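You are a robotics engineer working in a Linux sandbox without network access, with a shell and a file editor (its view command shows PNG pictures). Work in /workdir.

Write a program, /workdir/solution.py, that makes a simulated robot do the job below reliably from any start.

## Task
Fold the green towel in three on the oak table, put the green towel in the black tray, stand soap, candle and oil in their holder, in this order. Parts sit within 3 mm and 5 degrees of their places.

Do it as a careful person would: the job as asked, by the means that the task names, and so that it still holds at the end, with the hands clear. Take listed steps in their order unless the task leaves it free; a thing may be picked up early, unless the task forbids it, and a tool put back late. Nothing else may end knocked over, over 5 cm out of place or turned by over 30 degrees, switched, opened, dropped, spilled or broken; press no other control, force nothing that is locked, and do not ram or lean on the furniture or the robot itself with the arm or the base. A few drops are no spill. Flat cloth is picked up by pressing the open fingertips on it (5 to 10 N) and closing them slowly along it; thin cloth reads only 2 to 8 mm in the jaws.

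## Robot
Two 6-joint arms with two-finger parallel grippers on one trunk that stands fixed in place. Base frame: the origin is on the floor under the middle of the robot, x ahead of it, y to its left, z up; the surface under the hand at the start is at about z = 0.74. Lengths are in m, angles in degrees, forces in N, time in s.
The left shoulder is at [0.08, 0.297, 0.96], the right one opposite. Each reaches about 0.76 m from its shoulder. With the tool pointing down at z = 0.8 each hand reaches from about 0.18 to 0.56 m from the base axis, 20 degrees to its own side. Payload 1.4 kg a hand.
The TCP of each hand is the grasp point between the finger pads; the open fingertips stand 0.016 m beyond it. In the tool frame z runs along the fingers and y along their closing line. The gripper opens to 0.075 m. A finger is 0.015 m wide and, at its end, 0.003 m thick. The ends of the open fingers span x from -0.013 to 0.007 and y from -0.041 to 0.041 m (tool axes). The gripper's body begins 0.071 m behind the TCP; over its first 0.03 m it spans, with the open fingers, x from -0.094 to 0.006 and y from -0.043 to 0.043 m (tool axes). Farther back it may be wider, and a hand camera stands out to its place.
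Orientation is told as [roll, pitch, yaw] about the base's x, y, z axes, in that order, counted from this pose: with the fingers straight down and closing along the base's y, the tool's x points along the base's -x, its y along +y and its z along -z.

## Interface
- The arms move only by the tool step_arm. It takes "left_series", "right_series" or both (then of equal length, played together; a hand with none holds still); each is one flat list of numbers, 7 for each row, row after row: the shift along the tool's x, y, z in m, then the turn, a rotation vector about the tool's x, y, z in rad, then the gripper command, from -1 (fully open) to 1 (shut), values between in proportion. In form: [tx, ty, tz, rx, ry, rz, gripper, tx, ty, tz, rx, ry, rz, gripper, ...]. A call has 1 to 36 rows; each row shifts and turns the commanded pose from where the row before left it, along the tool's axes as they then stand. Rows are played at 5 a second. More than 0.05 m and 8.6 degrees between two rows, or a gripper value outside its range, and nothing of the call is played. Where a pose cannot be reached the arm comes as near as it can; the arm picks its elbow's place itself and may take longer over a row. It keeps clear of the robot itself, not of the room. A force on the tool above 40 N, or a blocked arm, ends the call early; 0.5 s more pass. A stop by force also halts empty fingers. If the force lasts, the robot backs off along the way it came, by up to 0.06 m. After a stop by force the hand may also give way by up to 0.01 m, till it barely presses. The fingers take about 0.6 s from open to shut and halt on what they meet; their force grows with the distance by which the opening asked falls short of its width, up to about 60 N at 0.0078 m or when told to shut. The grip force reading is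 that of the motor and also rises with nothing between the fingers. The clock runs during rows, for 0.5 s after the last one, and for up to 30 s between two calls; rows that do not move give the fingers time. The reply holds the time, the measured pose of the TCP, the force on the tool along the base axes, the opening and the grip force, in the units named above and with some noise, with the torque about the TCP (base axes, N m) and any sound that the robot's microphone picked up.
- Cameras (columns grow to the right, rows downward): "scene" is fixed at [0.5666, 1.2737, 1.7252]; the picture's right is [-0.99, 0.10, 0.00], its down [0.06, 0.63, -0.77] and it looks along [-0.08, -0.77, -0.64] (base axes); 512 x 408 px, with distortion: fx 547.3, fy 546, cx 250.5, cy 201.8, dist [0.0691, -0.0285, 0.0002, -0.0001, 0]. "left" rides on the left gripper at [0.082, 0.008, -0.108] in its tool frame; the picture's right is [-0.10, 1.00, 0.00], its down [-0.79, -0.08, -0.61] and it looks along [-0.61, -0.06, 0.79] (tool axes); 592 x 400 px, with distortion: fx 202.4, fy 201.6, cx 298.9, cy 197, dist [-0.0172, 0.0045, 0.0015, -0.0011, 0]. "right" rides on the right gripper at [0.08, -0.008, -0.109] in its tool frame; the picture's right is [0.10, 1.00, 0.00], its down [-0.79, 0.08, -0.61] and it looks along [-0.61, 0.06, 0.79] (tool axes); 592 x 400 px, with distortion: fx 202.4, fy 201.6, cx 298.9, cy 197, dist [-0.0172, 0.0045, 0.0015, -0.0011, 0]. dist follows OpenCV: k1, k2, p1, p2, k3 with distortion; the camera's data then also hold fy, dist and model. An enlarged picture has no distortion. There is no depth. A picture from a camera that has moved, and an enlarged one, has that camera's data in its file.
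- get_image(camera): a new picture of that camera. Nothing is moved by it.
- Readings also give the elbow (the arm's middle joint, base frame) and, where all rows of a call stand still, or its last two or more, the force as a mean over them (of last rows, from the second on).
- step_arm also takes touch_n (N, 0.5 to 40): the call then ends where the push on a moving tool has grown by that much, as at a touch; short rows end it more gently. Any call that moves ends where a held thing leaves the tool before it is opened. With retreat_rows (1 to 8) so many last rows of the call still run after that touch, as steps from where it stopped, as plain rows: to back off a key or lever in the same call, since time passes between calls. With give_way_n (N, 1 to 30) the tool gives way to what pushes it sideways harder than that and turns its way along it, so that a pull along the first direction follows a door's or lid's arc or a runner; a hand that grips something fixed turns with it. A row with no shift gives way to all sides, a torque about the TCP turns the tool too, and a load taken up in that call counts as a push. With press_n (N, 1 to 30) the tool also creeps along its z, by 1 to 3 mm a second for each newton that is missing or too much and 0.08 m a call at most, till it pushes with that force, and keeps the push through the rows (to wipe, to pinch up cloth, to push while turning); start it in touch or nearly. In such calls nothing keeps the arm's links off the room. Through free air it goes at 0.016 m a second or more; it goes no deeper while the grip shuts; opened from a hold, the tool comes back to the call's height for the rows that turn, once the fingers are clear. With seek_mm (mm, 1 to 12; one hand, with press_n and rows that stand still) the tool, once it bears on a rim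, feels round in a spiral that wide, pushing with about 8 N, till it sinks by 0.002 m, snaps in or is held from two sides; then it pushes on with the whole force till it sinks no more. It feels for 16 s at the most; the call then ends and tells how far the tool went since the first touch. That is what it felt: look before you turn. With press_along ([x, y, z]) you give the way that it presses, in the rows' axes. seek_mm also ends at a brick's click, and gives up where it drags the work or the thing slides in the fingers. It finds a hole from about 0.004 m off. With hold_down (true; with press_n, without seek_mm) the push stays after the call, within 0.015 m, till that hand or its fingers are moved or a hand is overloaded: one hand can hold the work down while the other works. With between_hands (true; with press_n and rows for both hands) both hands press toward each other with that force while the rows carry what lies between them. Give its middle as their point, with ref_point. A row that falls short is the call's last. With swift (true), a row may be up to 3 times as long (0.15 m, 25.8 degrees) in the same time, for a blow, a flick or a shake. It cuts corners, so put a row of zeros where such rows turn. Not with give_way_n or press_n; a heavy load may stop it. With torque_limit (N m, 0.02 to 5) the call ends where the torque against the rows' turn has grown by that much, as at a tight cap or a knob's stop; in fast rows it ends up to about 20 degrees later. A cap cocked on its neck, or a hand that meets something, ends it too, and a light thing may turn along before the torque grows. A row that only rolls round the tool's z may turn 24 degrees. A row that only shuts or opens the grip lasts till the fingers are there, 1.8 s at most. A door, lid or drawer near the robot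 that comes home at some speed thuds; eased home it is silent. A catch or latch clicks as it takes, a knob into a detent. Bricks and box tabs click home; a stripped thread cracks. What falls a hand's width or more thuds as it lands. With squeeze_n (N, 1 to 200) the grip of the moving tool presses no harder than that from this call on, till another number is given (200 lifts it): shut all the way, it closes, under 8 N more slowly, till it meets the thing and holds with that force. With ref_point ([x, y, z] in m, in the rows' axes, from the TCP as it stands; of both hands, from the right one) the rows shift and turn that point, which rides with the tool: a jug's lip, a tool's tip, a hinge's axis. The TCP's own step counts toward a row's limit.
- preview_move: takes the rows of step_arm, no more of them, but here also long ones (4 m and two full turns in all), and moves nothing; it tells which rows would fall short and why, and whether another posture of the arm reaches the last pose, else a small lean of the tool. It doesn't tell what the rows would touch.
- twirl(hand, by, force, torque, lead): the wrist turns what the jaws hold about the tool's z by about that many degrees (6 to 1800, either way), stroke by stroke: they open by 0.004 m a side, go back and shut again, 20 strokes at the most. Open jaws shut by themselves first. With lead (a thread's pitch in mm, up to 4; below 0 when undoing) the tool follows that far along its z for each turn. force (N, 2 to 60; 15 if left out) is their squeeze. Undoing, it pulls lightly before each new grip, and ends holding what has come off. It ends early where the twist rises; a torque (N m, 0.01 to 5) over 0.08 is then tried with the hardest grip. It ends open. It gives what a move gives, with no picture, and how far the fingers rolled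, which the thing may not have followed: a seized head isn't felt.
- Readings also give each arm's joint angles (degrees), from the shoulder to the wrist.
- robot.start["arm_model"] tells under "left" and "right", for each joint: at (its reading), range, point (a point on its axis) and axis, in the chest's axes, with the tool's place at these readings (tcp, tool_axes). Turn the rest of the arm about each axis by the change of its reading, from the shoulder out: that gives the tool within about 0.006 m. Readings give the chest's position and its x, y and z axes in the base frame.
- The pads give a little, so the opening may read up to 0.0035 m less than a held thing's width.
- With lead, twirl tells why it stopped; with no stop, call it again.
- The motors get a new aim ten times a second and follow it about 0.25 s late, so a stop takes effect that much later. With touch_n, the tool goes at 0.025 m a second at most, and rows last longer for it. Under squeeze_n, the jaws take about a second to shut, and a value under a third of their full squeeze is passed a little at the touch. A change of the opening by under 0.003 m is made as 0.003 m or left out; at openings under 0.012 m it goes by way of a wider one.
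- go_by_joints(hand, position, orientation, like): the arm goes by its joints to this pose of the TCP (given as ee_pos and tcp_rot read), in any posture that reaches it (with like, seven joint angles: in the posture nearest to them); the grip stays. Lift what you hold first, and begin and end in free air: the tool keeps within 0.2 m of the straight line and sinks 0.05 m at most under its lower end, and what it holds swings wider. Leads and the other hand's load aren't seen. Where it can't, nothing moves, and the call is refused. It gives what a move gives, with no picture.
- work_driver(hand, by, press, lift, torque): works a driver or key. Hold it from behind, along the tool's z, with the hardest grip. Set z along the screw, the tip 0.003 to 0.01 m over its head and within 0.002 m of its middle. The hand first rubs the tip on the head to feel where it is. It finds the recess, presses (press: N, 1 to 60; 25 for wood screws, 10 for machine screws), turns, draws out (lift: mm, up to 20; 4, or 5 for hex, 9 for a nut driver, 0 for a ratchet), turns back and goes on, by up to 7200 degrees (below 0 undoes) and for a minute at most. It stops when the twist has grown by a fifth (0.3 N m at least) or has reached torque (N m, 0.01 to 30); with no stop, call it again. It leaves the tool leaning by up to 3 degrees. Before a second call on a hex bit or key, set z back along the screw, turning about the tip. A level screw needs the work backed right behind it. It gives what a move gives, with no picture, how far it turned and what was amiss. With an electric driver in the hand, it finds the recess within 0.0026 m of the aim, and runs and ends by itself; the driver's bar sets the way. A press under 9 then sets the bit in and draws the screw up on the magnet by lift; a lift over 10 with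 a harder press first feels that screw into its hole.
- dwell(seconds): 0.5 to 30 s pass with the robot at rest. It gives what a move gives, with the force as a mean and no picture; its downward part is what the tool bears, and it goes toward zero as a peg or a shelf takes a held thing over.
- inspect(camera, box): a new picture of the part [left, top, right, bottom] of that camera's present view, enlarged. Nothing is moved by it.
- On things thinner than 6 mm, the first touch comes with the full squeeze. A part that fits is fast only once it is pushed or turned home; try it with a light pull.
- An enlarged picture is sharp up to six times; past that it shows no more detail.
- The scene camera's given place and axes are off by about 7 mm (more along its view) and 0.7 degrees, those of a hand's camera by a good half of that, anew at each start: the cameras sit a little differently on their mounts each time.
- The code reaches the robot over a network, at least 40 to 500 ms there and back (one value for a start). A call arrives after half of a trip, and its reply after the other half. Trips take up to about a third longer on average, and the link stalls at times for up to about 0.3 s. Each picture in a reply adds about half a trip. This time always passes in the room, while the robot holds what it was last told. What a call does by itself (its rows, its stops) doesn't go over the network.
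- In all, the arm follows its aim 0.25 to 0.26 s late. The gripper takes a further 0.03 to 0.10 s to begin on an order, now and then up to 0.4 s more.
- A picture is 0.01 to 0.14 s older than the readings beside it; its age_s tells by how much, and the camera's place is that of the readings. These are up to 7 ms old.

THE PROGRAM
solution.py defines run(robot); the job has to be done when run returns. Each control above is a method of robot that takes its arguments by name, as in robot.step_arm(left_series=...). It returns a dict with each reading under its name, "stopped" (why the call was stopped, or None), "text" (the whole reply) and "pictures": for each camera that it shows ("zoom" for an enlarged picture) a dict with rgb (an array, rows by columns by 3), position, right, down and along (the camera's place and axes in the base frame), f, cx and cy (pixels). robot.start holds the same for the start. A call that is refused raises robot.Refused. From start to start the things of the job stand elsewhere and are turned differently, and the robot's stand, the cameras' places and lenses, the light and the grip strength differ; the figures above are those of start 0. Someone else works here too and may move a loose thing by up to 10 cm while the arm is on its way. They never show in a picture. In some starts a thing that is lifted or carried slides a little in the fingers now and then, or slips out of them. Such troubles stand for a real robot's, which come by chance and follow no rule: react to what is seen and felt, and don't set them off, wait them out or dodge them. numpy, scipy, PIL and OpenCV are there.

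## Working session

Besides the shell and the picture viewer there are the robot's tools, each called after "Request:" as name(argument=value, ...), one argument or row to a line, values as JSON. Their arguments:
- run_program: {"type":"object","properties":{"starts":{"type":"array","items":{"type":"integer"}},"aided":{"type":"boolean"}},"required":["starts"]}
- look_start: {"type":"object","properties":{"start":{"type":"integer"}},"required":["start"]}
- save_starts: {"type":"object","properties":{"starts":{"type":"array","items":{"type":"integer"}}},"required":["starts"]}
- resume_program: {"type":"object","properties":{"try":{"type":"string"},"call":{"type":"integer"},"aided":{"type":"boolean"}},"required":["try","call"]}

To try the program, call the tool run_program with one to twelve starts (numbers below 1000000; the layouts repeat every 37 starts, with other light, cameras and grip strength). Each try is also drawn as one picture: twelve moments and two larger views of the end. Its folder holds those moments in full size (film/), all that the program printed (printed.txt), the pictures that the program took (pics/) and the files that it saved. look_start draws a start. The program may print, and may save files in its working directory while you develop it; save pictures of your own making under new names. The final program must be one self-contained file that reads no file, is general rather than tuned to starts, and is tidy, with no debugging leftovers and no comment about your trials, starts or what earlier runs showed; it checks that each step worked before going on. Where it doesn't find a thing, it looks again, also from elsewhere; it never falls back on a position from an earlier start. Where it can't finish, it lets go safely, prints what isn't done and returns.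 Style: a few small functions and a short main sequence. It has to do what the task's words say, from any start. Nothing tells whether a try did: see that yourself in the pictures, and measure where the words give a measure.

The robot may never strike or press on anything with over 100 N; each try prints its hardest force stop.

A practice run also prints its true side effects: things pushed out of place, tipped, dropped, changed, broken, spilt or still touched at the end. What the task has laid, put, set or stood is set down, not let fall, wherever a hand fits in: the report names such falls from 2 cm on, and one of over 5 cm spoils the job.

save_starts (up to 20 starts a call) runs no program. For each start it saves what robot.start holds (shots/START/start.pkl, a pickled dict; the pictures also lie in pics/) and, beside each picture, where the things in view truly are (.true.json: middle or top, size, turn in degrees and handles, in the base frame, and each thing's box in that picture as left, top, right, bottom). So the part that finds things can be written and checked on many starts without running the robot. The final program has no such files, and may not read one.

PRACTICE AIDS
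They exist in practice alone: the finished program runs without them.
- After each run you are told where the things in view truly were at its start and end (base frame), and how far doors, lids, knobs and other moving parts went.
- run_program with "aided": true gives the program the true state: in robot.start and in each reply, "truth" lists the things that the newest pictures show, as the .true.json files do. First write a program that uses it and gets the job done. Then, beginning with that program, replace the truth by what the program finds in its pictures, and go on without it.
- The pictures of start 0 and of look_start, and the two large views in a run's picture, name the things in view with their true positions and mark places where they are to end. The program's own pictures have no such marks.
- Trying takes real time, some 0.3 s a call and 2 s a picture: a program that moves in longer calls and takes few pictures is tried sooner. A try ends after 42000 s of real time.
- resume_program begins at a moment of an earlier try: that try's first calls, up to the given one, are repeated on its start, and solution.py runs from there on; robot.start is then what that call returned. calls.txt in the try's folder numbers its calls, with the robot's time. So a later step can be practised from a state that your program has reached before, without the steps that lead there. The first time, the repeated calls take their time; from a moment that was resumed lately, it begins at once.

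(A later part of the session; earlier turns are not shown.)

```bash
cd /workdir; cat dev/p0_core.py dev/p1_arm.py
```

```text
"""Fold the towel in three, lay it in the tray, then stand soap, candle and oil in their holder."""
from collections import namedtuple
from functools import cached_property, lru_cache
from itertools import chain, permutations, product

import cv2
import numpy as np
from scipy import ndimage, optimize
from scipy.spatial import ConvexHull, distance
from scipy.spatial.transform import Rotation

TABLE = 0.74
TABLE_SIZE = (0.69, 1.18)
TRAY_SIZE = (0.359, 0.229)
TRAY_FLOOR, TRAY_RIM = TABLE + 0.005, TABLE + 0.022
UP = np.array([0.0, 0.0, 1.0])
DOWN = np.diag([-1.0, 1.0, -1.0])
rad = np.radians


class Failed(Exception):
    """A step did not work."""


# ---------------------------------------------------------------- geometry

def norm(v):
    return float(np.linalg.norm(v))


def unit(v):
    return np.asarray(v, float) / max(norm(v), 1e-12)


def heading(angle):
    return np.array([np.cos(angle), np.sin(angle), 0.0])


def azimuth(v):
    return float(np.arctan2(v[1], v[0]))


def wrap(angle, period=2 * np.pi):
    return (angle + period / 2) % period - period / 2


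def at(point, z):
    return np.array([point[0], point[1], z], float)


def turn(vector):
    return cv2.Rodrigues(np.array(vector, float))[0]


def turn_between(a, b):
    return Rotation.from_matrix(a[:3, :3].T @ b[:3, :3]).as_rotvec()


def pose(p, R=np.eye(3)):
    T = np.eye(4)
    T[:3, :3], T[:3, 3] = R, p
    return T


def motion(x):
    """The pose given by a shift and a rotation vector."""
    return pose(x[:3], turn(x[3:6]))


def upright(p, yaw):
    return pose(p, turn(yaw * UP))


def inverse(T):
    return pose(-T[:3, :3].T @ T[:3, 3], T[:3, :3].T)


def shifted(T, by):
    return pose(T[:3, 3] + by, T[:3, :3])


def blend(a, b, share):
    return pose(a[:3, 3] + share * (b[:3, 3] - a[:3, 3]), a[:3, :3] @ turn(share * turn_between(a, b)))


def apply(T, points):
    return np.asarray(points, float) @ T[:3, :3].T + T[:3, 3]


def tool(yaw, tilt=0.0, toward=None):
    """Tool axes: fingers down, turned by yaw, then leaning by tilt so that they point toward an azimuth."""
    toward = yaw if toward is None else toward
    return turn(tilt * heading(toward - np.pi / 2)) @ turn(yaw * UP) @ DOWN


def outside(T, size, points):
    """Signed distance in the plane from a rectangle to points; below zero inside it."""
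    d = np.abs(apply(inverse(T), points)[..., :2]) - np.array(size[:2]) / 2
    return np.linalg.norm(np.maximum(d, 0), axis=-1) + np.minimum(d.max(-1), 0)


def ring(radius, z, centre=(0, 0), count=32):
    a = np.linspace(0, 2 * np.pi, count, endpoint=False)
    return np.column_stack([centre[0] + radius * np.cos(a), centre[1] + radius * np.sin(a), np.full(count, z)])


def rectangle(size, z=0.0, centre=(0, 0)):
    return np.array([[centre[0] + a * size[0] / 2, centre[1] + b * size[1] / 2, z]
                     for a, b in ((1, 1), (-1, 1), (-1, -1), (1, -1))])


def along_loop(loop, step):
    """Points spread along a closed polygon, and its direction at each."""
    points, ways = [], []
    for a, b in zip(loop, np.roll(loop, -1, 0)):
        count = max(1, round(norm(b - a) / step))
        points += [a + (b - a) * (i + 0.5) / count for i in range(count)]
        ways += [unit(b - a)] * count
    return np.array(points), np.array(ways)


# ---------------------------------------------------------------- kinematics

UPPER_ARM, FOREARM, WRIST_DROP = 0.264, 0.25224, 0.074
WRIST = np.array([-0.044, 0.0, -0.1663])
FOREARM_KINK = rad(13.76)
JOINT_RANGE = rad([[-140, -60, 12, -88, -88, -118], [140, 118, 146, 88, 88, 118]])


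def joints_for(shoulder, T, offsets=0.0):
    """Joint angles for a tool pose, and the degrees left to the nearest limit (below zero: out of reach)."""
    w = apply(T, WRIST) - shoulder
    swing = azimuth(w)
    M = turn(-swing * UP) @ T[:3, :3]
    pitch = np.arctan2(-M[0, 2], -M[2, 2])
    r = np.hypot(w[0], w[1]) - 0.02 + WRIST_DROP * np.sin(pitch)
    h = w[2] + WRIST_DROP * np.cos(pitch)
    c = (r * r + h * h - UPPER_ARM ** 2 - FOREARM ** 2) / (2 * UPPER_ARM * FOREARM)
    bend = np.arccos(np.clip(c, -1, 1))
    lift = np.arctan2(r, h) - np.arctan2(FOREARM * np.sin(bend), UPPER_ARM + FOREARM * np.cos(bend))
    q = np.array([swing, lift, bend, wrap(np.pi + pitch - lift - bend - FOREARM_KINK),
                  np.arcsin(np.clip(M[1, 2], -1, 1)), np.arctan2(-M[1, 0], M[1, 1])])
    slack = np.degrees(min((q - offsets - JOINT_RANGE[0]).min(), (JOINT_RANGE[1] - q + offsets).min()))
    return q, slack - 100 * max(abs(c) - 1, 0)


def pose_for(shoulder, q):
    pitch = q[1] + q[2] + q[3] + FOREARM_KINK - np.pi
    r = 0.02 + UPPER_ARM * np.sin(q[1]) + FOREARM * np.sin(q[1] + q[2]) - WRIST_DROP * np.sin(pitch)
    h = UPPER_ARM * np.cos(q[1]) + FOREARM * np.cos(q[1] + q[2]) - WRIST_DROP * np.cos(pitch)
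    R = turn(q[0] * UP) @ turn([0, pitch, 0]) @ turn([q[4], 0, 0]) @ turn(q[5] * UP) @ DOWN
    return pose(shoulder + r * heading(q[0]) + h * UP - R @ WRIST, R)


# ---------------------------------------------------------------- pictures

WOOD = np.array([1.0, 0.72, 0.42])


def pose_of_picture(picture):
    axes = np.column_stack([picture[key] for key in ("right", "down", "along")])
    return pose(picture["position"], Rotation.from_matrix(axes).as_matrix())


class View:
    """A picture with its camera model and the colour classes of its pixels."""

    def __init__(self, picture, gains=1.0):
        self.rgb = (picture["rgb"] * (np.ones(3) * gains / 255)).astype(np.float32)
        self.size = np.array(self.rgb.shape[1::-1])
        self.stated = self.T = pose_of_picture(picture)
        self.f = np.array([picture["f"], picture.get("fy", picture["f"])], float)
        self.c = np.array([picture["cx"], picture["cy"]], float)
        self.dist = np.array(picture.get("dist", np.zeros(5)), float)
        self.hidden = np.zeros(self.rgb.shape[:2], bool)

    def pixels(self, points, T=None):
        local = apply(inverse(self.T if T is None else T), points)
        x, y = np.moveaxis(local[..., :2] / np.maximum(local[..., 2:], 1e-3), -1, 0)
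        k1, k2, p1, p2, k3 = self.dist
        r2 = np.minimum(x * x + y * y, 4.0)
        gain = 1 + r2 * (k1 + r2 * (k2 + r2 * k3))
        near = r2 < 4.0
        u = x * gain + near * (2 * p1 * x * y + p2 * (r2 + 2 * x * x))
        v = y * gain + near * (2 * p2 * x * y + p1 * (r2 + 2 * y * y))
        return np.stack([u, v], -1) * self.f + self.c

    def rays(self, pixels):
        plain = (np.asarray(pixels, float) - self.c) / self.f
        flat = cv2.undistortPoints(plain.reshape(-1, 1, 2), np.eye(3), self.dist).reshape(plain.shape)
        return np.concatenate([flat, np.ones_like(flat[..., :1])], -1) @ self.T[:3, :3].T

    def on_plane(self, pixels, z=TABLE):
        rays = self.rays(pixels)
        return self.T[:3, 3] + rays * (z - self.T[2, 3]) / np.minimum(rays[..., 2:], -1e-3)

    def shows(self, pixels, border=0):
        return np.all((pixels >= border) & (pixels <= self.size - 1 - border), axis=-1)

    def scale(self, point):
        """Pixels per metre at a point."""
        return self.f[0] / max(apply(inverse(self.T), point)[2], 0.02)

    def cover(self, points, border=0):
        """The pixels covered by the convex hull of some points, with a border so many pixels wide."""
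        image = np.zeros(self.size[::-1], np.uint8)
        loop = cv2.convexHull(np.clip(self.pixels(points), -1e4, 1e4).round().astype(np.int32))
        cv2.fillConvexPoly(image, loop, 1)
        cv2.polylines(image, [loop], True, 1, int(np.clip(2 * border, 1, 250)))
        return image > 0

    @cached_property
    def smooth(self):
        return cv2.split(cv2.GaussianBlur(self.rgb, (0, 0), 0.7))

    @cached_property
    def hsv(self):
        return cv2.split(cv2.cvtColor(cv2.merge(self.smooth), cv2.COLOR_RGB2HSV))

    def mask(self, colour):
        h, s, v = self.hsv
        return {"wood": lambda: (h > 26) & (h < 40) & (s > 0.49) & (s < 0.75) & (v > 0.3),
                "bare": lambda: (h > 22) & (h < 42) & (s > 0.46) & (v > 0.2),
                "stone": lambda: (h > 15) & (h < 55) & (s < 0.44) & (v > 0.45),
                "black": lambda: (v < 0.2) | ((s < 0.4) & (v < 0.62) & ((h < 50) | (s < 0.15))),
                "towel": lambda: (h > 38) & (h < 170) & (np.log(cv2.merge(self.smooth) + 0.02) @ [-0.62, 1, -0.38] > 0.06),
                "hem": lambda: (h > 20) & (h < 70) & (s > 0.1) & (s < 0.46) & (v > 0.3),
                "soap": lambda: (h > 265) & (h < 358) & (s > 0.12) & (s < 0.55) & (v > 0.2),
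                "candle": lambda: ((h < 21) | (h > 355)) & (s > 0.58) & (v > 0.25),
                "oil": lambda: (h > 205) & (h < 262) & (s > 0.35) & (v > 0.12)}[colour]()

    def contrast(self, name):
        """An image in which the named thing is brighter than what lies round it; the own hand is left out."""
        r, g, b = self.smooth
        image = {"table": lambda: r - b, "tray": lambda: b - r, "holder": lambda: b,
                 "soap": lambda: np.clip(3 * (b - g) / (r + g + b + 0.1), -0.15, 0.12),
                 "candle": lambda: np.clip((r - 1.5 * g) / (r + g + 0.1), -0.03, 0.2),
                 "oil": lambda: np.clip((b - 0.42 * r) / (r + b + 0.04), -1, 0.4)}[name]()
        return np.where(self.hidden, np.nan, image)


def sample(image, pixels):
    """Values of an image at pixels, zero outside of it."""
    pixels = np.clip(pixels, -1e4, 1e4).astype(np.float32)
    grid = pixels if pixels.ndim == 3 else pixels[None]
    values = cv2.remap(np.asarray(image, np.float32), grid, None, cv2.INTER_LINEAR)
    return values if pixels.ndim == 3 else values[0]


def plan_grid(T, half, step):
    """A square grid of points in the x-y plane of a pose; columns run along its x."""
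    line = np.arange(-round(half / step), round(half / step) + 1) * step
    x, y = np.meshgrid(line, line)
    return apply(T, np.stack([x, y, 0 * x], -1))


def white_balance(picture):
    """Gains that give the oak its usual colour in this camera."""
    view = View(picture)
    colours = sample(view.rgb, view.pixels(plan_grid(pose([0.53, -0.1, TABLE]), 0.25, 0.005))).reshape(-1, 3)
    oak = colours[(colours[:, 0] > 1.5 * colours[:, 2]) & (colours[:, 0] > 1.15 * colours[:, 1]) & (colours[:, 0] > 0.3)]
    return WOOD / np.median(oak / oak[:, :1], axis=0) if len(oak) > 50 else np.ones(3)


def blobs(mask, least):
    """Pixel lists of a mask's connected parts, the largest first."""
    count, labels, stats, _ = cv2.connectedComponentsWithStats(mask.astype(np.uint8))
    order = sorted(range(1, count), key=lambda i: -stats[i, cv2.CC_STAT_AREA])
    return [np.argwhere(labels == i)[:, ::-1].astype(float) for i in order if stats[i, cv2.CC_STAT_AREA] >= least]


def hull_middle(pixels):
    """Centre and area of the convex hull of some pixels."""
    m = cv2.moments(cv2.convexHull((pixels - pixels[0]).astype(np.float32)))
    return pixels[0] + np.array([m["m10"], m["m01"]]) / max(m["m00"], 1e-9), m["m00"]


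# ---------------------------------------------------------------- cameras and arms

TIP, WIDEST = 0.016, 0.075
CAMERA_PLACE = np.array([0.081, 0.0, -0.109])
BODY = np.array([0.165, 0.42, 1.05])
ELBOW_ROOM = 0.012
USUAL_SAG = rad([0.3, 0.25, 0.6, 0.3])


class Camera:
    """Takes pictures and gives them their calibrated pose."""

    def __init__(self, robot, name, leeway):
        self.robot, self.name = robot, name
        self.leeway, self.errors = leeway, np.zeros(len(leeway))
        self.first = pose_of_picture(robot.start["pictures"][name])
        self.gains = white_balance(robot.start["pictures"][name])

    def look(self):
        return self.view_of(self.robot.get_image(camera=self.name)["pictures"][self.name])

    def zoom(self, view, points):
        """An enlarged picture of the part of the present view that holds some points."""
        pixels = np.clip(view.pixels(points), 0, view.size - 1)
        half = (view.size - 1) / 2 * np.clip((np.ptp(pixels, axis=0) / view.size).max(), 1 / 6, 1)
        middle = np.clip((pixels.min(0) + pixels.max(0)) / 2, half, view.size - 1 - half)
        reply = self.robot.inspect(camera=self.name, box=[int(v) for v in np.r_[middle - half, middle + half]])
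        return self.view_of(reply["pictures"]["zoom"], view)

    def view_of(self, picture, whole=None):
        view = View(picture, self.gains)
        view.source, view.lens = self, (whole or view).stated
        view.T = self.camera_pose(view)
        return view


class SceneCamera(Camera):
    def __init__(self, robot):
        super().__init__(robot, "scene", np.r_[0.007, 0.007, 0.012, rad([0.7, 0.7, 0.7, 1.5])])

    def camera_pose(self, view):
        return upright(0, self.errors[6]) @ self.first @ motion(self.errors) @ inverse(self.first) @ view.stated


def gravity_loads(q):
    """How hard gravity turns the four joints that carry the hand, each on a scale of about one."""
    pitch = q[1] + q[2] + q[3] + FOREARM_KINK - np.pi
    hand = -0.8 * np.sin(pitch) - 0.1 * np.cos(pitch)
    fore = np.sin(q[1] + q[2]) + 0.35 * hand
    return np.array([np.sin(q[1]) + 0.6 * fore, fore, hand, -np.sin(q[4]) * np.cos(pitch)])


def hand_parts(width):
    """The two fingers and the body of the gripper, as corners of convex shapes in the tool frame."""
    finger = np.array([[x, width / 2 + y, z] for z, xs, thick in (
        (TIP, (-0.011, 0.005), 0.003), (-0.04, (-0.025, 0.011), 0.017), (-0.064, (-0.03, 0.011), 0.021))
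        for x in xs for y in (0, thick)])
    return finger, finger * [1, -1, 1], np.array(list(product((-0.094, 0.01), (-0.043, 0.043), (-0.067, -0.1))))


CAMERA_BODY = np.array(list(product((0.064, 0.1), (-0.024, 0.024), (-0.095, -0.13))))


@lru_cache(None)
def hand_faces(width):
    return [ConvexHull(part).equations for part in hand_parts(width) + (CAMERA_BODY,)]


def clearance(T, width, points):
    """How far a hand with this opening keeps from some points."""
    local = apply(inverse(T), points)
    return min((local @ faces[:, :3].T + faces[:, 3]).max(1).min(initial=1.0) for faces in hand_faces(round(width, 3)))


def lowest_point(T):
    return apply(T, np.vstack(hand_parts(WIDEST) + (CAMERA_BODY,)))[:, 2].min()


class Arm(Camera):
    """An arm with its hand camera. Its errors are those of the joints, their sag, the camera and the shoulder."""

    def __init__(self, robot, name):
        super().__init__(robot, name, np.r_[rad([1.0] * 3 + [2.0] * 3), rad([0.3] * 4), [0.005] * 3, rad([0.4] * 3),
                                            [0.002] * 3, rad([0.4, 0.9, 0.3])])
        self.side = 1 if name == "left" else -1
        self.shoulder = np.array([0.06, 0.3 * self.side, 0.96])
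        self.opening, self.other = WIDEST, None
        self.take(robot.start)
        self.mount = inverse(self.read) @ self.first

    def take(self, reply):
        axes = Rotation.from_euler("xyz", reply[self.name + "_tcp_rot"], degrees=True).as_matrix() @ DOWN
        self.read = pose(reply[self.name + "_ee_pos"], axes)
        self.width = reply[self.name + "_grip_width"]

    def slip(self, q):
        return self.errors[:6] + np.r_[0, (USUAL_SAG + self.errors[6:10]) * gravity_loads(q), 0]

    def stand(self):
        return pose(self.shoulder) @ motion(self.errors[16:]) @ pose(-self.shoulder)

    def to_true(self, read):
        q = joints_for(self.shoulder, read)[0]
        return self.stand() @ pose_for(self.shoulder, q + self.slip(q))

    def to_read(self, T):
        q = joints_for(self.shoulder, inverse(self.stand()) @ T)[0]
        return pose_for(self.shoulder, q - self.slip(q))

    @property
    def T(self):
        return self.to_true(self.read)

    @property
    def tip(self):
        return apply(self.T, TIP * UP)

    def hand_pose(self, view):
        return self.to_true(view.lens @ inverse(self.mount))

    def camera_pose(self, view):
        on_mount = pose(CAMERA_PLACE) @ motion(self.errors[10:16]) @ pose(-CAMERA_PLACE) @ self.mount
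        return self.hand_pose(view) @ on_mount @ inverse(view.lens) @ view.stated

    def view_of(self, picture, whole=None):
        view = super().view_of(picture, whole)
        view.hand = self.hand_pose(view)
        view.hidden = np.any([view.cover(apply(view.hand, part), view.f[0] / 60) for part in hand_parts(self.width)], 0)
        return view

    def slack(self, T):
        return joints_for(self.shoulder, T, self.errors[:6])[1]

    def within_range(self, read):
        q, slack = joints_for(self.shoulder, read)
        return read if slack >= 0 else pose_for(self.shoulder, np.clip(q, *JOINT_RANGE))

    def bearing(self, point):
        return azimuth(point - self.shoulder)

    def balls(self, T):
        """Balls (x, y, z, radius) that enclose the arm in a pose."""
        q = joints_for(self.shoulder, T)[0]
        out = heading(q[0])
        elbow = self.shoulder + (0.02 + UPPER_ARM * np.sin(q[1])) * out + UPPER_ARM * np.cos(q[1]) * UP
        wrist = elbow + FOREARM * (np.sin(q[1] + q[2]) * out + np.cos(q[1] + q[2]) * UP)
        links = np.vstack([np.linspace(self.shoulder, elbow, 5), np.linspace(elbow, wrist, 6)[1:]])
        hand = apply(T, [WRIST, [-0.044, 0, -0.1], [-0.005, 0, -0.045], [0, 0, 0], [0.03, 0, -0.12], CAMERA_PLACE])
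        motor = hand[0] + 0.06 * np.cross(unit(hand[0] - wrist), heading(q[0] + np.pi / 2))
        return np.column_stack([np.vstack([links, motor, hand]), [0.045] * 12 + [0.062, 0.042, 0.025, 0.02, 0.02]])

    def reaches(self, T, slack=8):
        """Whether a pose lies well within the joints' ranges and keeps the hand off the robot's body."""
        if self.slack(T) < slack:
            return False
        hand = self.balls(T)[10:]
        beyond = np.maximum(np.abs(hand[:, :3]) - BODY, 0)
        return bool(np.all(np.linalg.norm(beyond, axis=1) > hand[:, 3]))

    def allows(self, T, slack=8):
        """Whether it reaches a pose clear of the other arm, as that stands now."""
        return self.reaches(T, slack) and gap_between({self: T, self.other: self.other.T}) > ELBOW_ROOM

    def eased(self, T):
        """A pose, or else the nearest one farther out or farther to the arm's own side that it allows."""
        out, aside = heading(self.bearing(T[:3, 3])), np.array([0.0, self.side, 0.0])
        steps = sorted(product(np.arange(0, 0.11, 0.02), repeat=2), key=sum)
        return next((U for U in (shifted(T, a * out + b * aside) for a, b in steps) if self.allows(U, 2)), T)

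    def leaning(self, point, yaw=None, least=0, slack=8):
        """The pose with the fingertips at a point, leaning out or in no more than it must; None out of reach."""
        toward = self.bearing(point)
        for tilt in rad(np.r_[least:125:2, -2:-40:-2]):
            T = pose(point, tool(toward if yaw is None else yaw, tilt, toward)) @ pose(-TIP * UP)
            if self.slack(T) >= slack:
                return T
        return None

    def raised(self, T, height):
        """A pose lifted till the whole hand is above a height, leaning outward where the reach asks for it."""
        axis, least = heading(self.bearing(T[:3, 3]) - np.pi / 2), min(self.slack(T), 6)
        leant = [pose(T[:3, 3], turn(lean * axis) @ T[:3, :3]) for lean in rad(range(0, 60, 3))]
        lifted = (shifted(U, max(height - lowest_point(U), 0) * UP) for U in leant)
        return next((U for U in lifted if self.slack(U) >= least - 0.01), shifted(T, max(height - lowest_point(T), 0) * UP))

    def parked(self):
        return self.leaning(self.shoulder + 0.25 * heading(self.side * rad(100)) + 0.05 * UP, least=16)

    def arc(self, T, start=None, count=12):
        """Poses on the way to a pose on which all joints turn evenly."""
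        a, b = (joints_for(self.shoulder, end)[0] for end in (self.T if start is None else start, T))
        return [pose_for(self.shoulder, q) for q in np.linspace(a, b, count + 1)[1:]]


def gap_between(poses):
    """How far the two arms keep from each other in the given poses."""
    a, b = (arm.balls(T) for arm, T in poses.items())
    return float((np.linalg.norm(a[:, None, :3] - b[:, :3], axis=-1) - a[:, None, 3] - b[:, 3]).min())


# ---------------------------------------------------------------- motion

def play(rows, **options):
    """Play rows of (pose as read, opening) for one arm or both; returns why it stopped early, or None."""
    last = {arm: arm.read for arm in rows}
    for first in range(0, len(next(iter(rows.values()))), 36):
        series = {arm: [] for arm in rows}
        for arm in rows:
            for T, arm.opening in rows[arm][first:first + 36]:
                series[arm] += [*apply(inverse(last[arm]), T[:3, 3]), *turn_between(last[arm], T),
                                np.clip(1 - 2 * arm.opening / WIDEST, -1, 1)]
                last[arm] = T
        try:
            reply = arm.robot.step_arm(**{a.name + "_series": [float(v) for v in series[a]] for a in rows}, **options)
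        except arm.robot.Refused as refusal:
            raise Failed(f"a move was refused: {refusal}")
        for arm in rows:
            arm.take(reply)
        if reply["stopped"]:
            return reply["stopped"]
    return None


def rows_along(paths, step, rest):
    """Rows that take arms in step through lists of true poses, and then let them rest."""
    stations = {arm: [arm.read] + [arm.to_read(T) for T in path] for arm, path in paths.items()}
    lengths = np.max([[max(norm(b[:3, 3] - a[:3, 3]) / step, norm(turn_between(a, b)) / min(0.13, 5 * step), 1e-6)
                       for a, b in zip(poses, poses[1:])] for poses in stations.values()], axis=0)
    marks = np.r_[0, np.cumsum(lengths)]
    places = np.interp(np.linspace(0, marks[-1], int(marks[-1]) + 2)[1:], marks, np.arange(len(marks)))
    rows, last = {arm: [] for arm in paths}, {arm: arm.read for arm in paths}
    for place in np.r_[places, [places[-1]] * rest]:
        i = min(int(place), len(lengths) - 1)
        now = {arm: arm.within_range(blend(poses[i], poses[i + 1], place - i)) for arm, poses in stations.items()}
        parts = 1 + int(max(max(norm((T - last[arm])[:3, 3]) / 0.049, norm(turn_between(T, last[arm])) / 0.148) for arm, T in now.items()))
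        for arm, T in now.items():
            rows[arm] += [(blend(last[arm], T, (part + 1) / parts), arm.opening) for part in range(parts)]
        last = now
    return rows


def move(paths, step=0.04, rest=0):
    """Take one arm, or both in step, through lists of true poses, by rows no longer than step."""
    for _ in range(2):
        stopped = play(rows_along(paths, step, rest))
        if stopped:
            raise Failed("a move was stopped: " + stopped)
        paths = {arm: path[-1:] for arm, path in paths.items()}
        short = max(norm((arm.T - path[0])[:3, 3]) for arm, path in paths.items())
        if not 0.03 < short < 0.09:
            break
        log('OFF', round(short, 3)) #D
    if short > 0.03:
        raise Failed("a hand did not get where it was sent")


def settle(arm, T, within=0.001):
    """Go straight to a nearby pose, and make up for what the soft joints fall short by."""
    for _ in range(4):
        move({arm: [T]}, step=0.02, rest=1)
        if norm(arm.T[:3, 3] - T[:3, 3]) < within:
            return


def set_jaws(arms, opening, rows=4, **options):
    return play({arm: [(arm.read, value) for value in np.linspace(min(arm.width, WIDEST), opening, rows + 1)[1:]]
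                 for arm in arms}, **options)


def press(arms, force, openings):
    """Let hands sink straight down till they bear on something with a force, while the jaws take some openings."""
    rows = {arm: [(arm.read @ pose([0.0006 * (i % 2 == 0), 0, 0]), value) for i, value in enumerate(openings)] for arm in arms}
    return play(rows, press_n=force, press_along=[float(v) for v in -unit(sum(arm.T[2, :3] for arm in arms))])
```

```bash
cd /workdir; cat dev/p5_towel.py
```

```text
# ---------------------------------------------------------------- seeing cloth

WIDTH, PANEL = 0.296, 0.165
GRAIN = 0.002
Tip = namedtuple("Tip", "point inward bluntness bulk")


def disc(radius):
    line = np.arange(-int(radius), int(radius) + 1)
    return (np.hypot(*np.meshgrid(line, line)) <= radius).astype(np.uint8)


def edge_frame(left, right):
    """The upright pose midway between two points whose y points to the left one."""
    return upright((left + right) / 2, azimuth(left - right) - np.pi / 2)


def hidden_by_arms(cell, view):
    image = view.hidden.astype(np.uint8)
    for arm in cell.arms:
        balls = arm.balls(arm.T)[:10 if arm is view.source else None]
        for ball in balls[apply(inverse(view.T), balls[:, :3])[:, 2] > 0.1]:
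            middle = np.clip(view.pixels(ball[:3]), -1e4, 1e4).astype(int).tolist()
            cv2.circle(image, middle, int(ball[3] * view.scale(ball[:3])), 1, -1)
    return image


class Plan:
    """The towel seen from above: the part of the table that some view shows covered by it, and none shows bare."""

    def __init__(self, cell, views, middle, half):
        self.views = views #D
        self.grid = plan_grid(pose(at(middle, TABLE + 0.004)), half, GRAIN)
        green, cream, self.wood, black = np.zeros((4, *self.grid.shape[:2]), bool)
        for view in views:
            pixels = view.pixels(self.grid)
            shown = view.shows(pixels, 1)
            items = [view.cover(cell.things[name].points, 0.004 * view.scale(cell.things[name].middle)) for name in ITEMS]
            clear = shown & (sample(hidden_by_arms(cell, view) | np.any(items, 0), pixels) < 0.5)
            for seen, colour, where in ((green, "towel", shown), (cream, "hem", clear), (self.wood, "bare", clear), (black, "black", clear)):
                seen |= where & (sample(view.mask(colour) & ((colour == "towel") | ~view.mask("towel")), pixels) > 0.5)
        bare = self.wood | black & (outside(cell.tray.T, TRAY_SIZE, self.grid) < 0.01)
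        self.unseen = ~(green | cream | bare)
        green &= outside(cell.table.T, TABLE_SIZE, self.grid) < 0.005
        cream &= (outside(cell.holder.T, HOLDER_SIZE, self.grid) > 0.005) & (cv2.dilate(green.astype(np.uint8), disc(11)) > 0)
        cloth = cv2.morphologyEx(((green | cream) & ~bare).astype(np.uint8), cv2.MORPH_CLOSE, disc(2))
        loops = cv2.findContours(cv2.morphologyEx(cloth, cv2.MORPH_OPEN, disc(1)), cv2.RETR_EXTERNAL, cv2.CHAIN_APPROX_NONE)[0]
        self.loop = max(loops, key=cv2.contourArea)[:, 0] if loops else np.zeros((1, 2), np.int32)
        self.mask = cv2.fillPoly(0 * cloth, [self.loop], 1) > 0
        self.area = self.mask.sum() * GRAIN ** 2
        self.outline = self.grid[tuple(self.loop.T[::-1])]

    def cell_of(self, point):
        return (np.asarray(point) - self.grid[0, 0])[..., :2] / GRAIN

    def along_outline(self, image, kernel):
        return cv2.filter2D(image.astype(np.float32), -1, kernel)[tuple(self.loop.T[::-1])]

    @cached_property
    def tips(self):
        """The points of the outline that stick out, the sharpest first."""
        small, large = (disc(radius / GRAIN) / disc(radius / GRAIN).sum() for radius in (0.03, 0.08))
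        offsets = np.meshgrid(*[np.arange(len(small)) - len(small) // 2] * 2)
        share, dx, dy = (self.along_outline(self.mask | self.unseen, small * weight) for weight in (1, *offsets))
        bulk, tips = self.along_outline(self.mask, large), []
        for i in np.argsort(share):
            if share[i] < 0.42 and all(norm(self.outline[i] - tip.point) > 0.04 for tip in tips):
                tips.append(Tip(self.outline[i], unit([dx[i], dy[i], 0]), float(share[i]), float(bulk[i])))
        return tips

    def corner_near(self, point, inward, within):
        """The tip that best fits a place and a direction into the cloth; None if there is none."""
        tips = [tip for tip in self.tips if norm((tip.point - point)[:2]) < within and tip.inward @ unit(inward) > 0.4]
        return min(tips, key=lambda tip: norm((tip.point - point)[:2]) / within + 4 * tip.bluntness, default=None)

    def edge_near(self, place):
        """The pose (x into the cloth) and length of the longest straight piece of outline about where a pose is."""
        knots = cv2.approxPolyDP(self.loop, 1.5, True)[:, 0]
        knots = [int(np.argmin(np.abs(self.loop - knot).sum(1))) for knot in knots]
        choices = [(0.0, place, 0.0)]
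        for i, j in permutations(knots, 2):
            piece = np.roll(self.outline, -i, 0)[:(j - i) % len(self.outline) + 1][::-1]
            length, half = norm(piece[0] - piece[-1]), len(piece) // 2
            if 0.05 < length < WIDTH + 0.03:
                frame = edge_frame(piece[:half].mean(0), piece[half:].mean(0))
                bend = np.ptp(piece @ frame[:3, 0])
                if frame[:3, 0] @ place[:3, 0] > 0.85 and bend < 0.025:
                    choices.append((length - 2 * bend - max(norm((frame - place)[:2, 3]) - 0.06, 0), frame, length))
        return max(choices, key=lambda entry: entry[0])[1:]

    def chord(self, point, way):
        """The ends of the stretch of cloth along a line through a point, first the one that lies along way."""
        line = point + np.outer(np.arange(0.25, -0.25, -GRAIN), way)
        labels = ndimage.label(sample(self.mask, self.cell_of(line)) > 0.5)[0]
        own = labels[len(line) // 2]
        return line[labels == own][[0, -1]] if own else np.array([point, point])

    @cached_property
    def box(self):
        """Pose and size of the smallest rectangle round the towel, its long side along x."""
        middle, size, angle = cv2.minAreaRect(self.outline[:, :2].astype(np.float32))
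        return upright(at(middle, TABLE), rad(angle + 90 * (size[0] < size[1]))), np.array([max(size), min(size)])


def plan_round(cell, middle, hand_views, half=0.3):
    return Plan(cell, [cell.scene.zoom(cell.scene.look(), at(middle, TABLE) + ring(half, 0))] + hand_views, middle, half)


def find_towel(cell):
    """Search the table for the towel, and look at it from two sides."""
    park(*cell.arms)
    for view, _ in chain([(cell.scene.look(),) * 2], hand_views(cell)):
        plan = Plan(cell, [view], cell.table.T[:3, 3], 0.7)
        if plan.area > 0.005:
            middle = plan.box[0][:3, 3]
            park(*cell.arms)
            return plan_round(cell, middle, [look_down(cell.right if middle[1] < 0.2 else cell.left, middle)])
    raise Failed("the towel is not to be seen")


def stand_by(cell, arms, distance=0.06):
    """Take hands to their sides of the lane, from where they look down on it."""
    yaw, goals = azimuth(cell.lane[:3, 0]), {}
    for arm in arms:
        point = apply(cell.lane, [distance, 0.17 * arm.side, 0.16])
        twist = np.clip(yaw - arm.side * np.pi / 2 - arm.bearing(point), -1.8, 1.8)
        goals[arm] = arm.leaning(point, arm.bearing(point) + twist)
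    travel(goals, rest=1)


def look_over(cell, distance):
    """Look at the lane from both sides, so far along it."""
    stand_by(cell, cell.arms, min(max(distance, 0.02), 0.16))
    return plan_round(cell, apply(cell.lane, [distance, 0, 0]), [arm.look() for arm in cell.arms])


# ---------------------------------------------------------------- handling cloth

def yaw_of(T):
    """How far a tool is turned about its own axis, counted as if it pointed straight down."""
    axis = np.cross(T[:3, 2], -UP)
    return azimuth(-turn(unit(axis) * np.arccos(np.clip(-T[2, 2], -1, 1))) @ T[:3, 0])


def tipped_apart(poses):
    """The poses of both hands, tipped away from each other about their fingertips till the arms are clear."""
    for angle in rad(range(0, 45, 2)):
        tipped = {arm: pose(apply(T, TIP * UP), turn([-arm.side * angle, 0, 0]) @ T[:3, :3]) @ pose(-TIP * UP)
                  for arm, T in poses.items()}
        tipped = {arm: T if arm.slack(T) > 3 else poses[arm] for arm, T in tipped.items()}
        if gap_between(tipped) > ELBOW_ROOM:
            return tipped
    return poses


def stations_along(arm, route, yaw):
    """Poses that lead the fingertips through some points while the hand turns to a yaw and leans as it must."""
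    route = [arm.tip] + list(route)
    points = np.vstack([np.linspace(a, b, 7)[1:] for a, b in zip(route, route[1:])])
    start = wrap(yaw_of(arm.T) - arm.bearing(arm.tip))
    end = start if yaw is None else wrap(yaw - arm.bearing(points[-1]))
    twists = np.clip(np.interp(np.arange(len(points)), [-1, min(11, len(points) - 1)], [start, end]), -1.85, 1.85)
    poses = [arm.leaning(point, arm.bearing(point) + twist) for point, twist in zip(points, twists)]
    if any(T is None for T in poses):
        raise Failed(f"the {arm.name} hand cannot reach along its way")
    return poses


def carry(routes, yaws=None, step=0.035, rest=0):
    """Lead the fingertips of one hand, or of both in step, through lists of points."""
    paths = {arm: stations_along(arm, route, (yaws or {}).get(arm)) for arm, route in routes.items()}
    if len(paths) == 2:
        pairs = [tipped_apart(dict(zip(paths, poses))) for poses in zip(*paths.values())]
        paths = {arm: [pair[arm] for pair in pairs] for arm in paths}
    move(paths, step=step, rest=rest)


def pinch_pose(cell, arm, point, yaw, leeway, like=None):
    """A pose with both fingertips level on a point, turned about as asked or like another pose; None if there is none."""
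    obstacles, choices = cell.obstacles(), []
    for twist, flip, tilt in product(range(-leeway, leeway + 1, 15), (0, np.pi), range(-32, 41, 4)):
        T = pose(point, tool(yaw + flip + rad(twist), rad(tilt))) @ pose([0.003 - np.clip(tilt, -8, 8) / 1200, 0, -TIP])
        effort = 2 * abs(joints_for(arm.shoulder, T)[0][5]) if like is None else 40 * norm(turn_between(T, like))
        choices.append((abs(tilt) + abs(twist) / 2 + effort, T))
    return next((T for _, T in sorted(choices, key=lambda entry: entry[0]) if arm.allows(T, 6)
                 and arm.allows(shifted(T, 0.04 * UP), 3) and clearance(T, 0.056, obstacles) > 0.008), None)


def holds_cloth(arm):
    return arm.opening == 0 and arm.width > 0.0006


def pinch(poses, opening, force=7):
    """Press the open fingertips on the cloth and close them slowly along it; returns whether cloth comes up."""
    for arm in poses:
        arm.opening = opening
    move({arm: [shifted(T, 0.025 * UP), shifted(T, 0.007 * UP)] for arm, T in poses.items()}, step=0.015, rest=1)
    press(poses, force, [opening] * 5 + list(np.linspace(opening, 0, 10)[1:]) + [0, 0])
    play({arm: [(shifted(arm.read, rise * UP), 0) for rise in (0, 0.008, 0.016, 0.02, 0.02)] for arm in poses})
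    return all(holds_cloth(arm) for arm in poses)


def let_go(*arms):
    set_jaws(arms, 0.055, 7)
    move({arm: [shifted(arm.T, 0.02 * UP), arm.raised(arm.T, CLEAR)] for arm in arms})


def pinch_tip(cell, arm, tip, leeway):
    """Look closely at a tip of the towel and pinch it, if it can with the fingers on either side of its middle line."""
    def aim(inset, like):
        T = pinch_pose(cell, arm, tip.point + inset * tip.inward, azimuth(tip.inward), leeway, like)
        if T is None:
            raise Failed("a corner of the towel is out of reach")
        return T

    T = aim(0.032, None)
    for attempt, (inset, opening) in enumerate(((0.032, 0.046), (0.037, 0.051), (0.043, 0.056))):
        arm.opening, above = opening, arm.raised(T, TABLE + 0.06)
        move({arm: [above] if attempt else way_to(arm, above)}, rest=1)
        plan = Plan(cell, [arm.look()], tip.point, 0.1)
        show_plan(cell, plan, 'close', [tip.point]) #D
        tip = plan.corner_near(tip.point, tip.inward, 0.04) or tip
        T = aim(inset, T)
        caught = pinch({arm: T}, opening)
        log('PINCH', arm.name[0], attempt, round(1000 * arm.width, 1), 'tilt', round(np.degrees(np.arccos(-T[2, 2]))), 'twist', round(np.degrees(wrap(yaw_of(T) - azimuth(tip.inward), np.pi))), grips(cell)) #D
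        if caught:
            return
        set_jaws([arm], opening)
    raise Failed("the towel cannot be pinched")


# ---------------------------------------------------------------- opening the towel

HANG = np.array([0.43, 0.0, 1.48])
LOW_END = 0.93
SIDE_VIEWS = rad([-30, -58, -86])
Sight = namedtuple("Sight", "width toward end grip")


def hang_up(arm, route, inward):
    """Lift the towel till it hangs free. It leaves the hand in the direction inward, which is turned to the bottom."""
    yaw = yaw_of(arm.T)
    now, best = wrap(yaw - arm.bearing(arm.tip)), np.pi + yaw - azimuth(inward)
    twist = min(np.linspace(-1.8, 1.8, 37), key=lambda twist: abs(wrap(twist - best)) + 0.15 * abs(twist - now))
    carry({arm: route + [HANG]}, {arm: arm.bearing(HANG) + twist}, rest=4)


def way_up(arm, middle):
    """The way of the fingertips that lifts the towel over its middle, so that it does not sweep the table."""
    return [arm.tip + 0.06 * UP, at(0.8 * middle + 0.2 * HANG, 1.0), at(0.6 * middle + 0.4 * HANG, 1.28)]


def lift_heap(cell):
    """Pinch the tip of the towel that sticks out farthest and hang the towel from it; returns the arm that holds it."""
    plan = find_towel(cell)
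    park(*cell.arms)
    choices = [(tip.bulk + 0.2 * tip.bluntness + 0.1 * (1 + T[2, 2]) + 0.02 * arm.side, arm, tip)
               for arm in cell.arms for tip in plan.tips[:5]
               for T in [pinch_pose(cell, arm, tip.point + 0.032 * tip.inward, azimuth(tip.inward), 90)] if T is not None]
    if not choices:
        raise Failed("the towel is out of reach")
    _, arm, tip = min(choices, key=lambda entry: entry[0])
    show_plan(cell, plan, 'heap', [tip.point]) #D
    pinch_tip(cell, arm, tip, 90)
    hang_up(arm, way_up(arm, plan.box[0][:3, 3]), tip.inward)
    return arm


def level_pose(arm, point, toward):
    """The pose with the TCP at a point and the fingers toward an azimuth, as nearly level as the arm allows."""
    poses = [pose(point, tool(toward, tilt)) for tilt in rad(range(90, 30, -2))]
    return max(poses, key=lambda T: min(arm.slack(T), 8) + 500 * min(lowest_point(T) - TABLE - 0.1, 0))


def hanging_cloth(cell, views, top):
    """The points of the space under a hand that lie by green in at least two views, and far from it in none."""
    line = np.arange(-0.14, 0.141, 0.004)
    space = np.stack(np.meshgrid(top[0] + line, top[1] + line, np.arange(LOW_END - 0.08, top[2] - 0.1, 0.004), indexing="ij"), -1)
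    votes = np.zeros(space.shape[:3])
    for view in views:
        pixels = view.pixels(space.reshape(len(line), -1, 3))
        shown = hidden_by_arms(cell, view) == 0
        green = cv2.morphologyEx((view.mask("towel") & shown).astype(np.uint8), cv2.MORPH_OPEN, disc(1))
        near = cv2.dilate(green, disc(0.008 * view.scale(at(top, LOW_END)) + 0.5)) > 0
        votes += sample(np.where(near, 1, -10 * shown), pixels).reshape(votes.shape)
    labels, count = ndimage.label(votes > 1.5, np.ones((3, 3, 3)))
    return space[labels == np.argmax(np.bincount(labels.ravel())[1:]) + 1] if count else np.array([top - 0.35 * UP])


def lowest_tip(cell, holder):
    """Look at the hanging towel from several sides, lowering it as needed; returns its lowest tip and the views."""
    arm = holder.other
    while holds_cloth(holder):
        views = []
        for toward in SIDE_VIEWS * arm.side:
            move({arm: arm.arc(level_pose(arm, at(holder.tip, LOW_END + 0.03) - 0.18 * heading(toward), toward))}, rest=1)
            views.append(arm.look())
        points = hanging_cloth(cell, views + [cell.scene.look()], holder.tip)
        lowest = points[np.argmin(points[:, 2])]
        if lowest[2] < LOW_END + 0.055:
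            near = (points[:, 2] < lowest[2] + 0.01) & (np.linalg.norm(points - lowest, axis=1) < 0.04)
            return at(points[near].mean(0), lowest[2]), views
        if holder.tip[2] < LOW_END + 0.27:
            break
        move({holder: [shifted(holder.T, (LOW_END - min(lowest[2], holder.tip[2] - 0.25)) * UP)]}, step=0.03, rest=3)
    raise Failed("no tip of the towel hangs from the hand")


def silhouette(view, tip):
    """How wide a hanging tip looks in a view, along which azimuth, where it ends and where to grip it."""
    toward = azimuth(tip - view.T[:3, 3])
    side = heading(toward + np.pi / 2)
    plane = plan_grid(pose(tip, np.column_stack([side, UP, heading(toward)])), 0.07, GRAIN)
    parts = blobs(sample(view.mask("towel") & ~view.hidden, view.pixels(plane)) > 0.5, 30)
    if not parts:
        return Sight(0.07, toward, tip, tip + 0.018 * UP)
    points = plane[tuple(parts[0].astype(int).T[::-1])]
    rise, aside = points[:, 2] - points[:, 2].min(), (points - tip) @ side
    end, middle = points[rise < 0.003].mean(0), (aside[rise < 0.018].min() + aside[rise < 0.018].max()) / 2
    return Sight(np.ptp(aside[rise < 0.026]), toward, end, at(tip + middle * side, min(end[2], tip[2] + 0.008) + 0.01))


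def crossing(views, points, guess):
    """Where the lines of sight from some views to their points meet."""
    across = [np.eye(3) - np.outer(ray, ray) for ray in (unit(point - view.T[:3, 3]) for view, point in zip(views, points))]
    return guess + np.linalg.solve(sum(across) + 0.1 * np.eye(3), sum(A @ (point - guess) for A, point in zip(across, points)))


def grasp_tip(arm, tip, toward):
    """Come up to a hanging tip along an azimuth, look once more, and shut the jaws; returns whether they hold it flat."""
    ahead = heading(toward)
    ready = level_pose(arm, tip - 0.11 * ahead, toward)
    move({arm: arm.arc(ready)}, rest=2)
    grip = silhouette(arm.look(), tip).grip
    log('aim', (1000 * (grip - tip)).round()) #D
    move({arm: [level_pose(arm, grip - back * ahead, toward) for back in (0.07, 0.035, 0)]}, step=0.02)
    settle(arm, level_pose(arm, grip, toward), 0.003)
    handshot(arm, 'jaws') #D
    set_jaws([arm], 0, 6)
    log('GRASP', round(1000 * arm.width, 1)) #D
    if 0.0015 < arm.width < 0.016:
        return True
    set_jaws([arm], WIDEST)
    move({arm: [ready]}, step=0.025)
    return False


def take_lowest(cell, holder):
    """With the free hand, take the lowest tip of the hanging towel edge on; the towel is turned till that works."""
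    arm = holder.other
    arm.opening = WIDEST
    for widest, angle in ((0.036, 50), (0.05, -50), (1, 25), (1, 25), (1, -50)):
        tip, views = lowest_tip(cell, holder); t0 = tip #D
        tip = crossing(views, [silhouette(view, tip).end for view in views], tip)
        best = min((silhouette(view, tip) for view in views), key=lambda sight: sight.width)
        log('TIP', round(holder.tip[2] - tip[2], 3), [round(1000 * silhouette(v, tip).width) for v in views], corner_error(cell, t0), corner_error(cell, tip)); shot(np.hstack([img8(v)[30:250, 230:370] for v in views]), 'sides') #D
        if best.width < widest and grasp_tip(arm, tip, arm.side * np.clip(arm.side * best.toward, -rad(100), SIDE_VIEWS[0])):
            return
        pivot = pose(apply(holder.T, WRIST))
        turns = np.linspace(0, holder.side * rad(angle), 6)[1:]
        move({holder: [pivot @ upright(0, yaw) @ inverse(pivot) @ holder.T for yaw in turns]}, step=0.015, rest=8)
    raise Failed("the hanging tip of the towel cannot be caught")


def stretch(cell, most):
    """Draw the hands apart till the cloth holds them back, then ease the pull; returns the span between them."""
    def part(by):
        move({arm: [shifted(arm.T, arm.side * by / 2 * way)] for arm in cell.arms}, rest=1)
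        return norm(cell.left.tip - cell.right.tip)

    way, span, lag = unit(cell.left.tip - cell.right.tip), norm(cell.left.tip - cell.right.tip), 0
    spans = [span] #D
    while lag < 0.028 and span < most:
        before, span = span, part(0.02)
        lag += before + 0.02 - span
        spans.append(span) #D
    part(-max(lag, 0.001))
    log('STRETCH', np.round(1000 * np.array(spans)).astype(int), round(1000 * norm(cell.left.tip - cell.right.tip)), grips(cell)) #D
    if not all(holds_cloth(arm) for arm in cell.arms):
        raise Failed("the towel slipped out of the fingers")
    return span


def level_hands(cell, holder):
    """Raise the lower hand level with the upper one, and turn them to face each other."""
    arm, span = holder.other, norm(holder.other.tip - holder.tip)
    ways = [0.46 * span * np.array([0, arm.side * np.sin(angle), -np.cos(angle)]) for angle in rad([30, 60, 90])]
    middles = np.linspace((arm.tip + holder.tip) / 2, HANG - [0.03, 0, 0.14], 4)[1:]
    carry({arm: middles + ways, holder: middles - ways}, {hand: -hand.side * rad(85) for hand in cell.arms})


def draw_away(arm):
    """Open a hand, and take it to its own side backward, so that no cloth stays on its fingers."""
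    set_jaws([arm], WIDEST)
    if arm.tip[2] > 1.1:
        carry({arm: [arm.tip + [-0.04, 0.12 * arm.side, 0.03]]})
    travel({arm: level_pose(arm, np.array([0.4, 0.38 * arm.side, 0.98]), -arm.side * rad(65))})


def take_diagonal(cell, holder):
    """Pass the towel from hand to hand till they hold opposite corners; returns the span between them."""
    for _ in range(5):
        take_lowest(cell, holder)
        level_hands(cell, holder)
        span = stretch(cell, 0.53)
        if span > 0.47:
            return span
        draw_away(holder)
        holder = holder.other
        hang_up(holder, [], heading(yaw_of(holder.T)))
    raise Failed("no opposite corners of the towel were caught")
```

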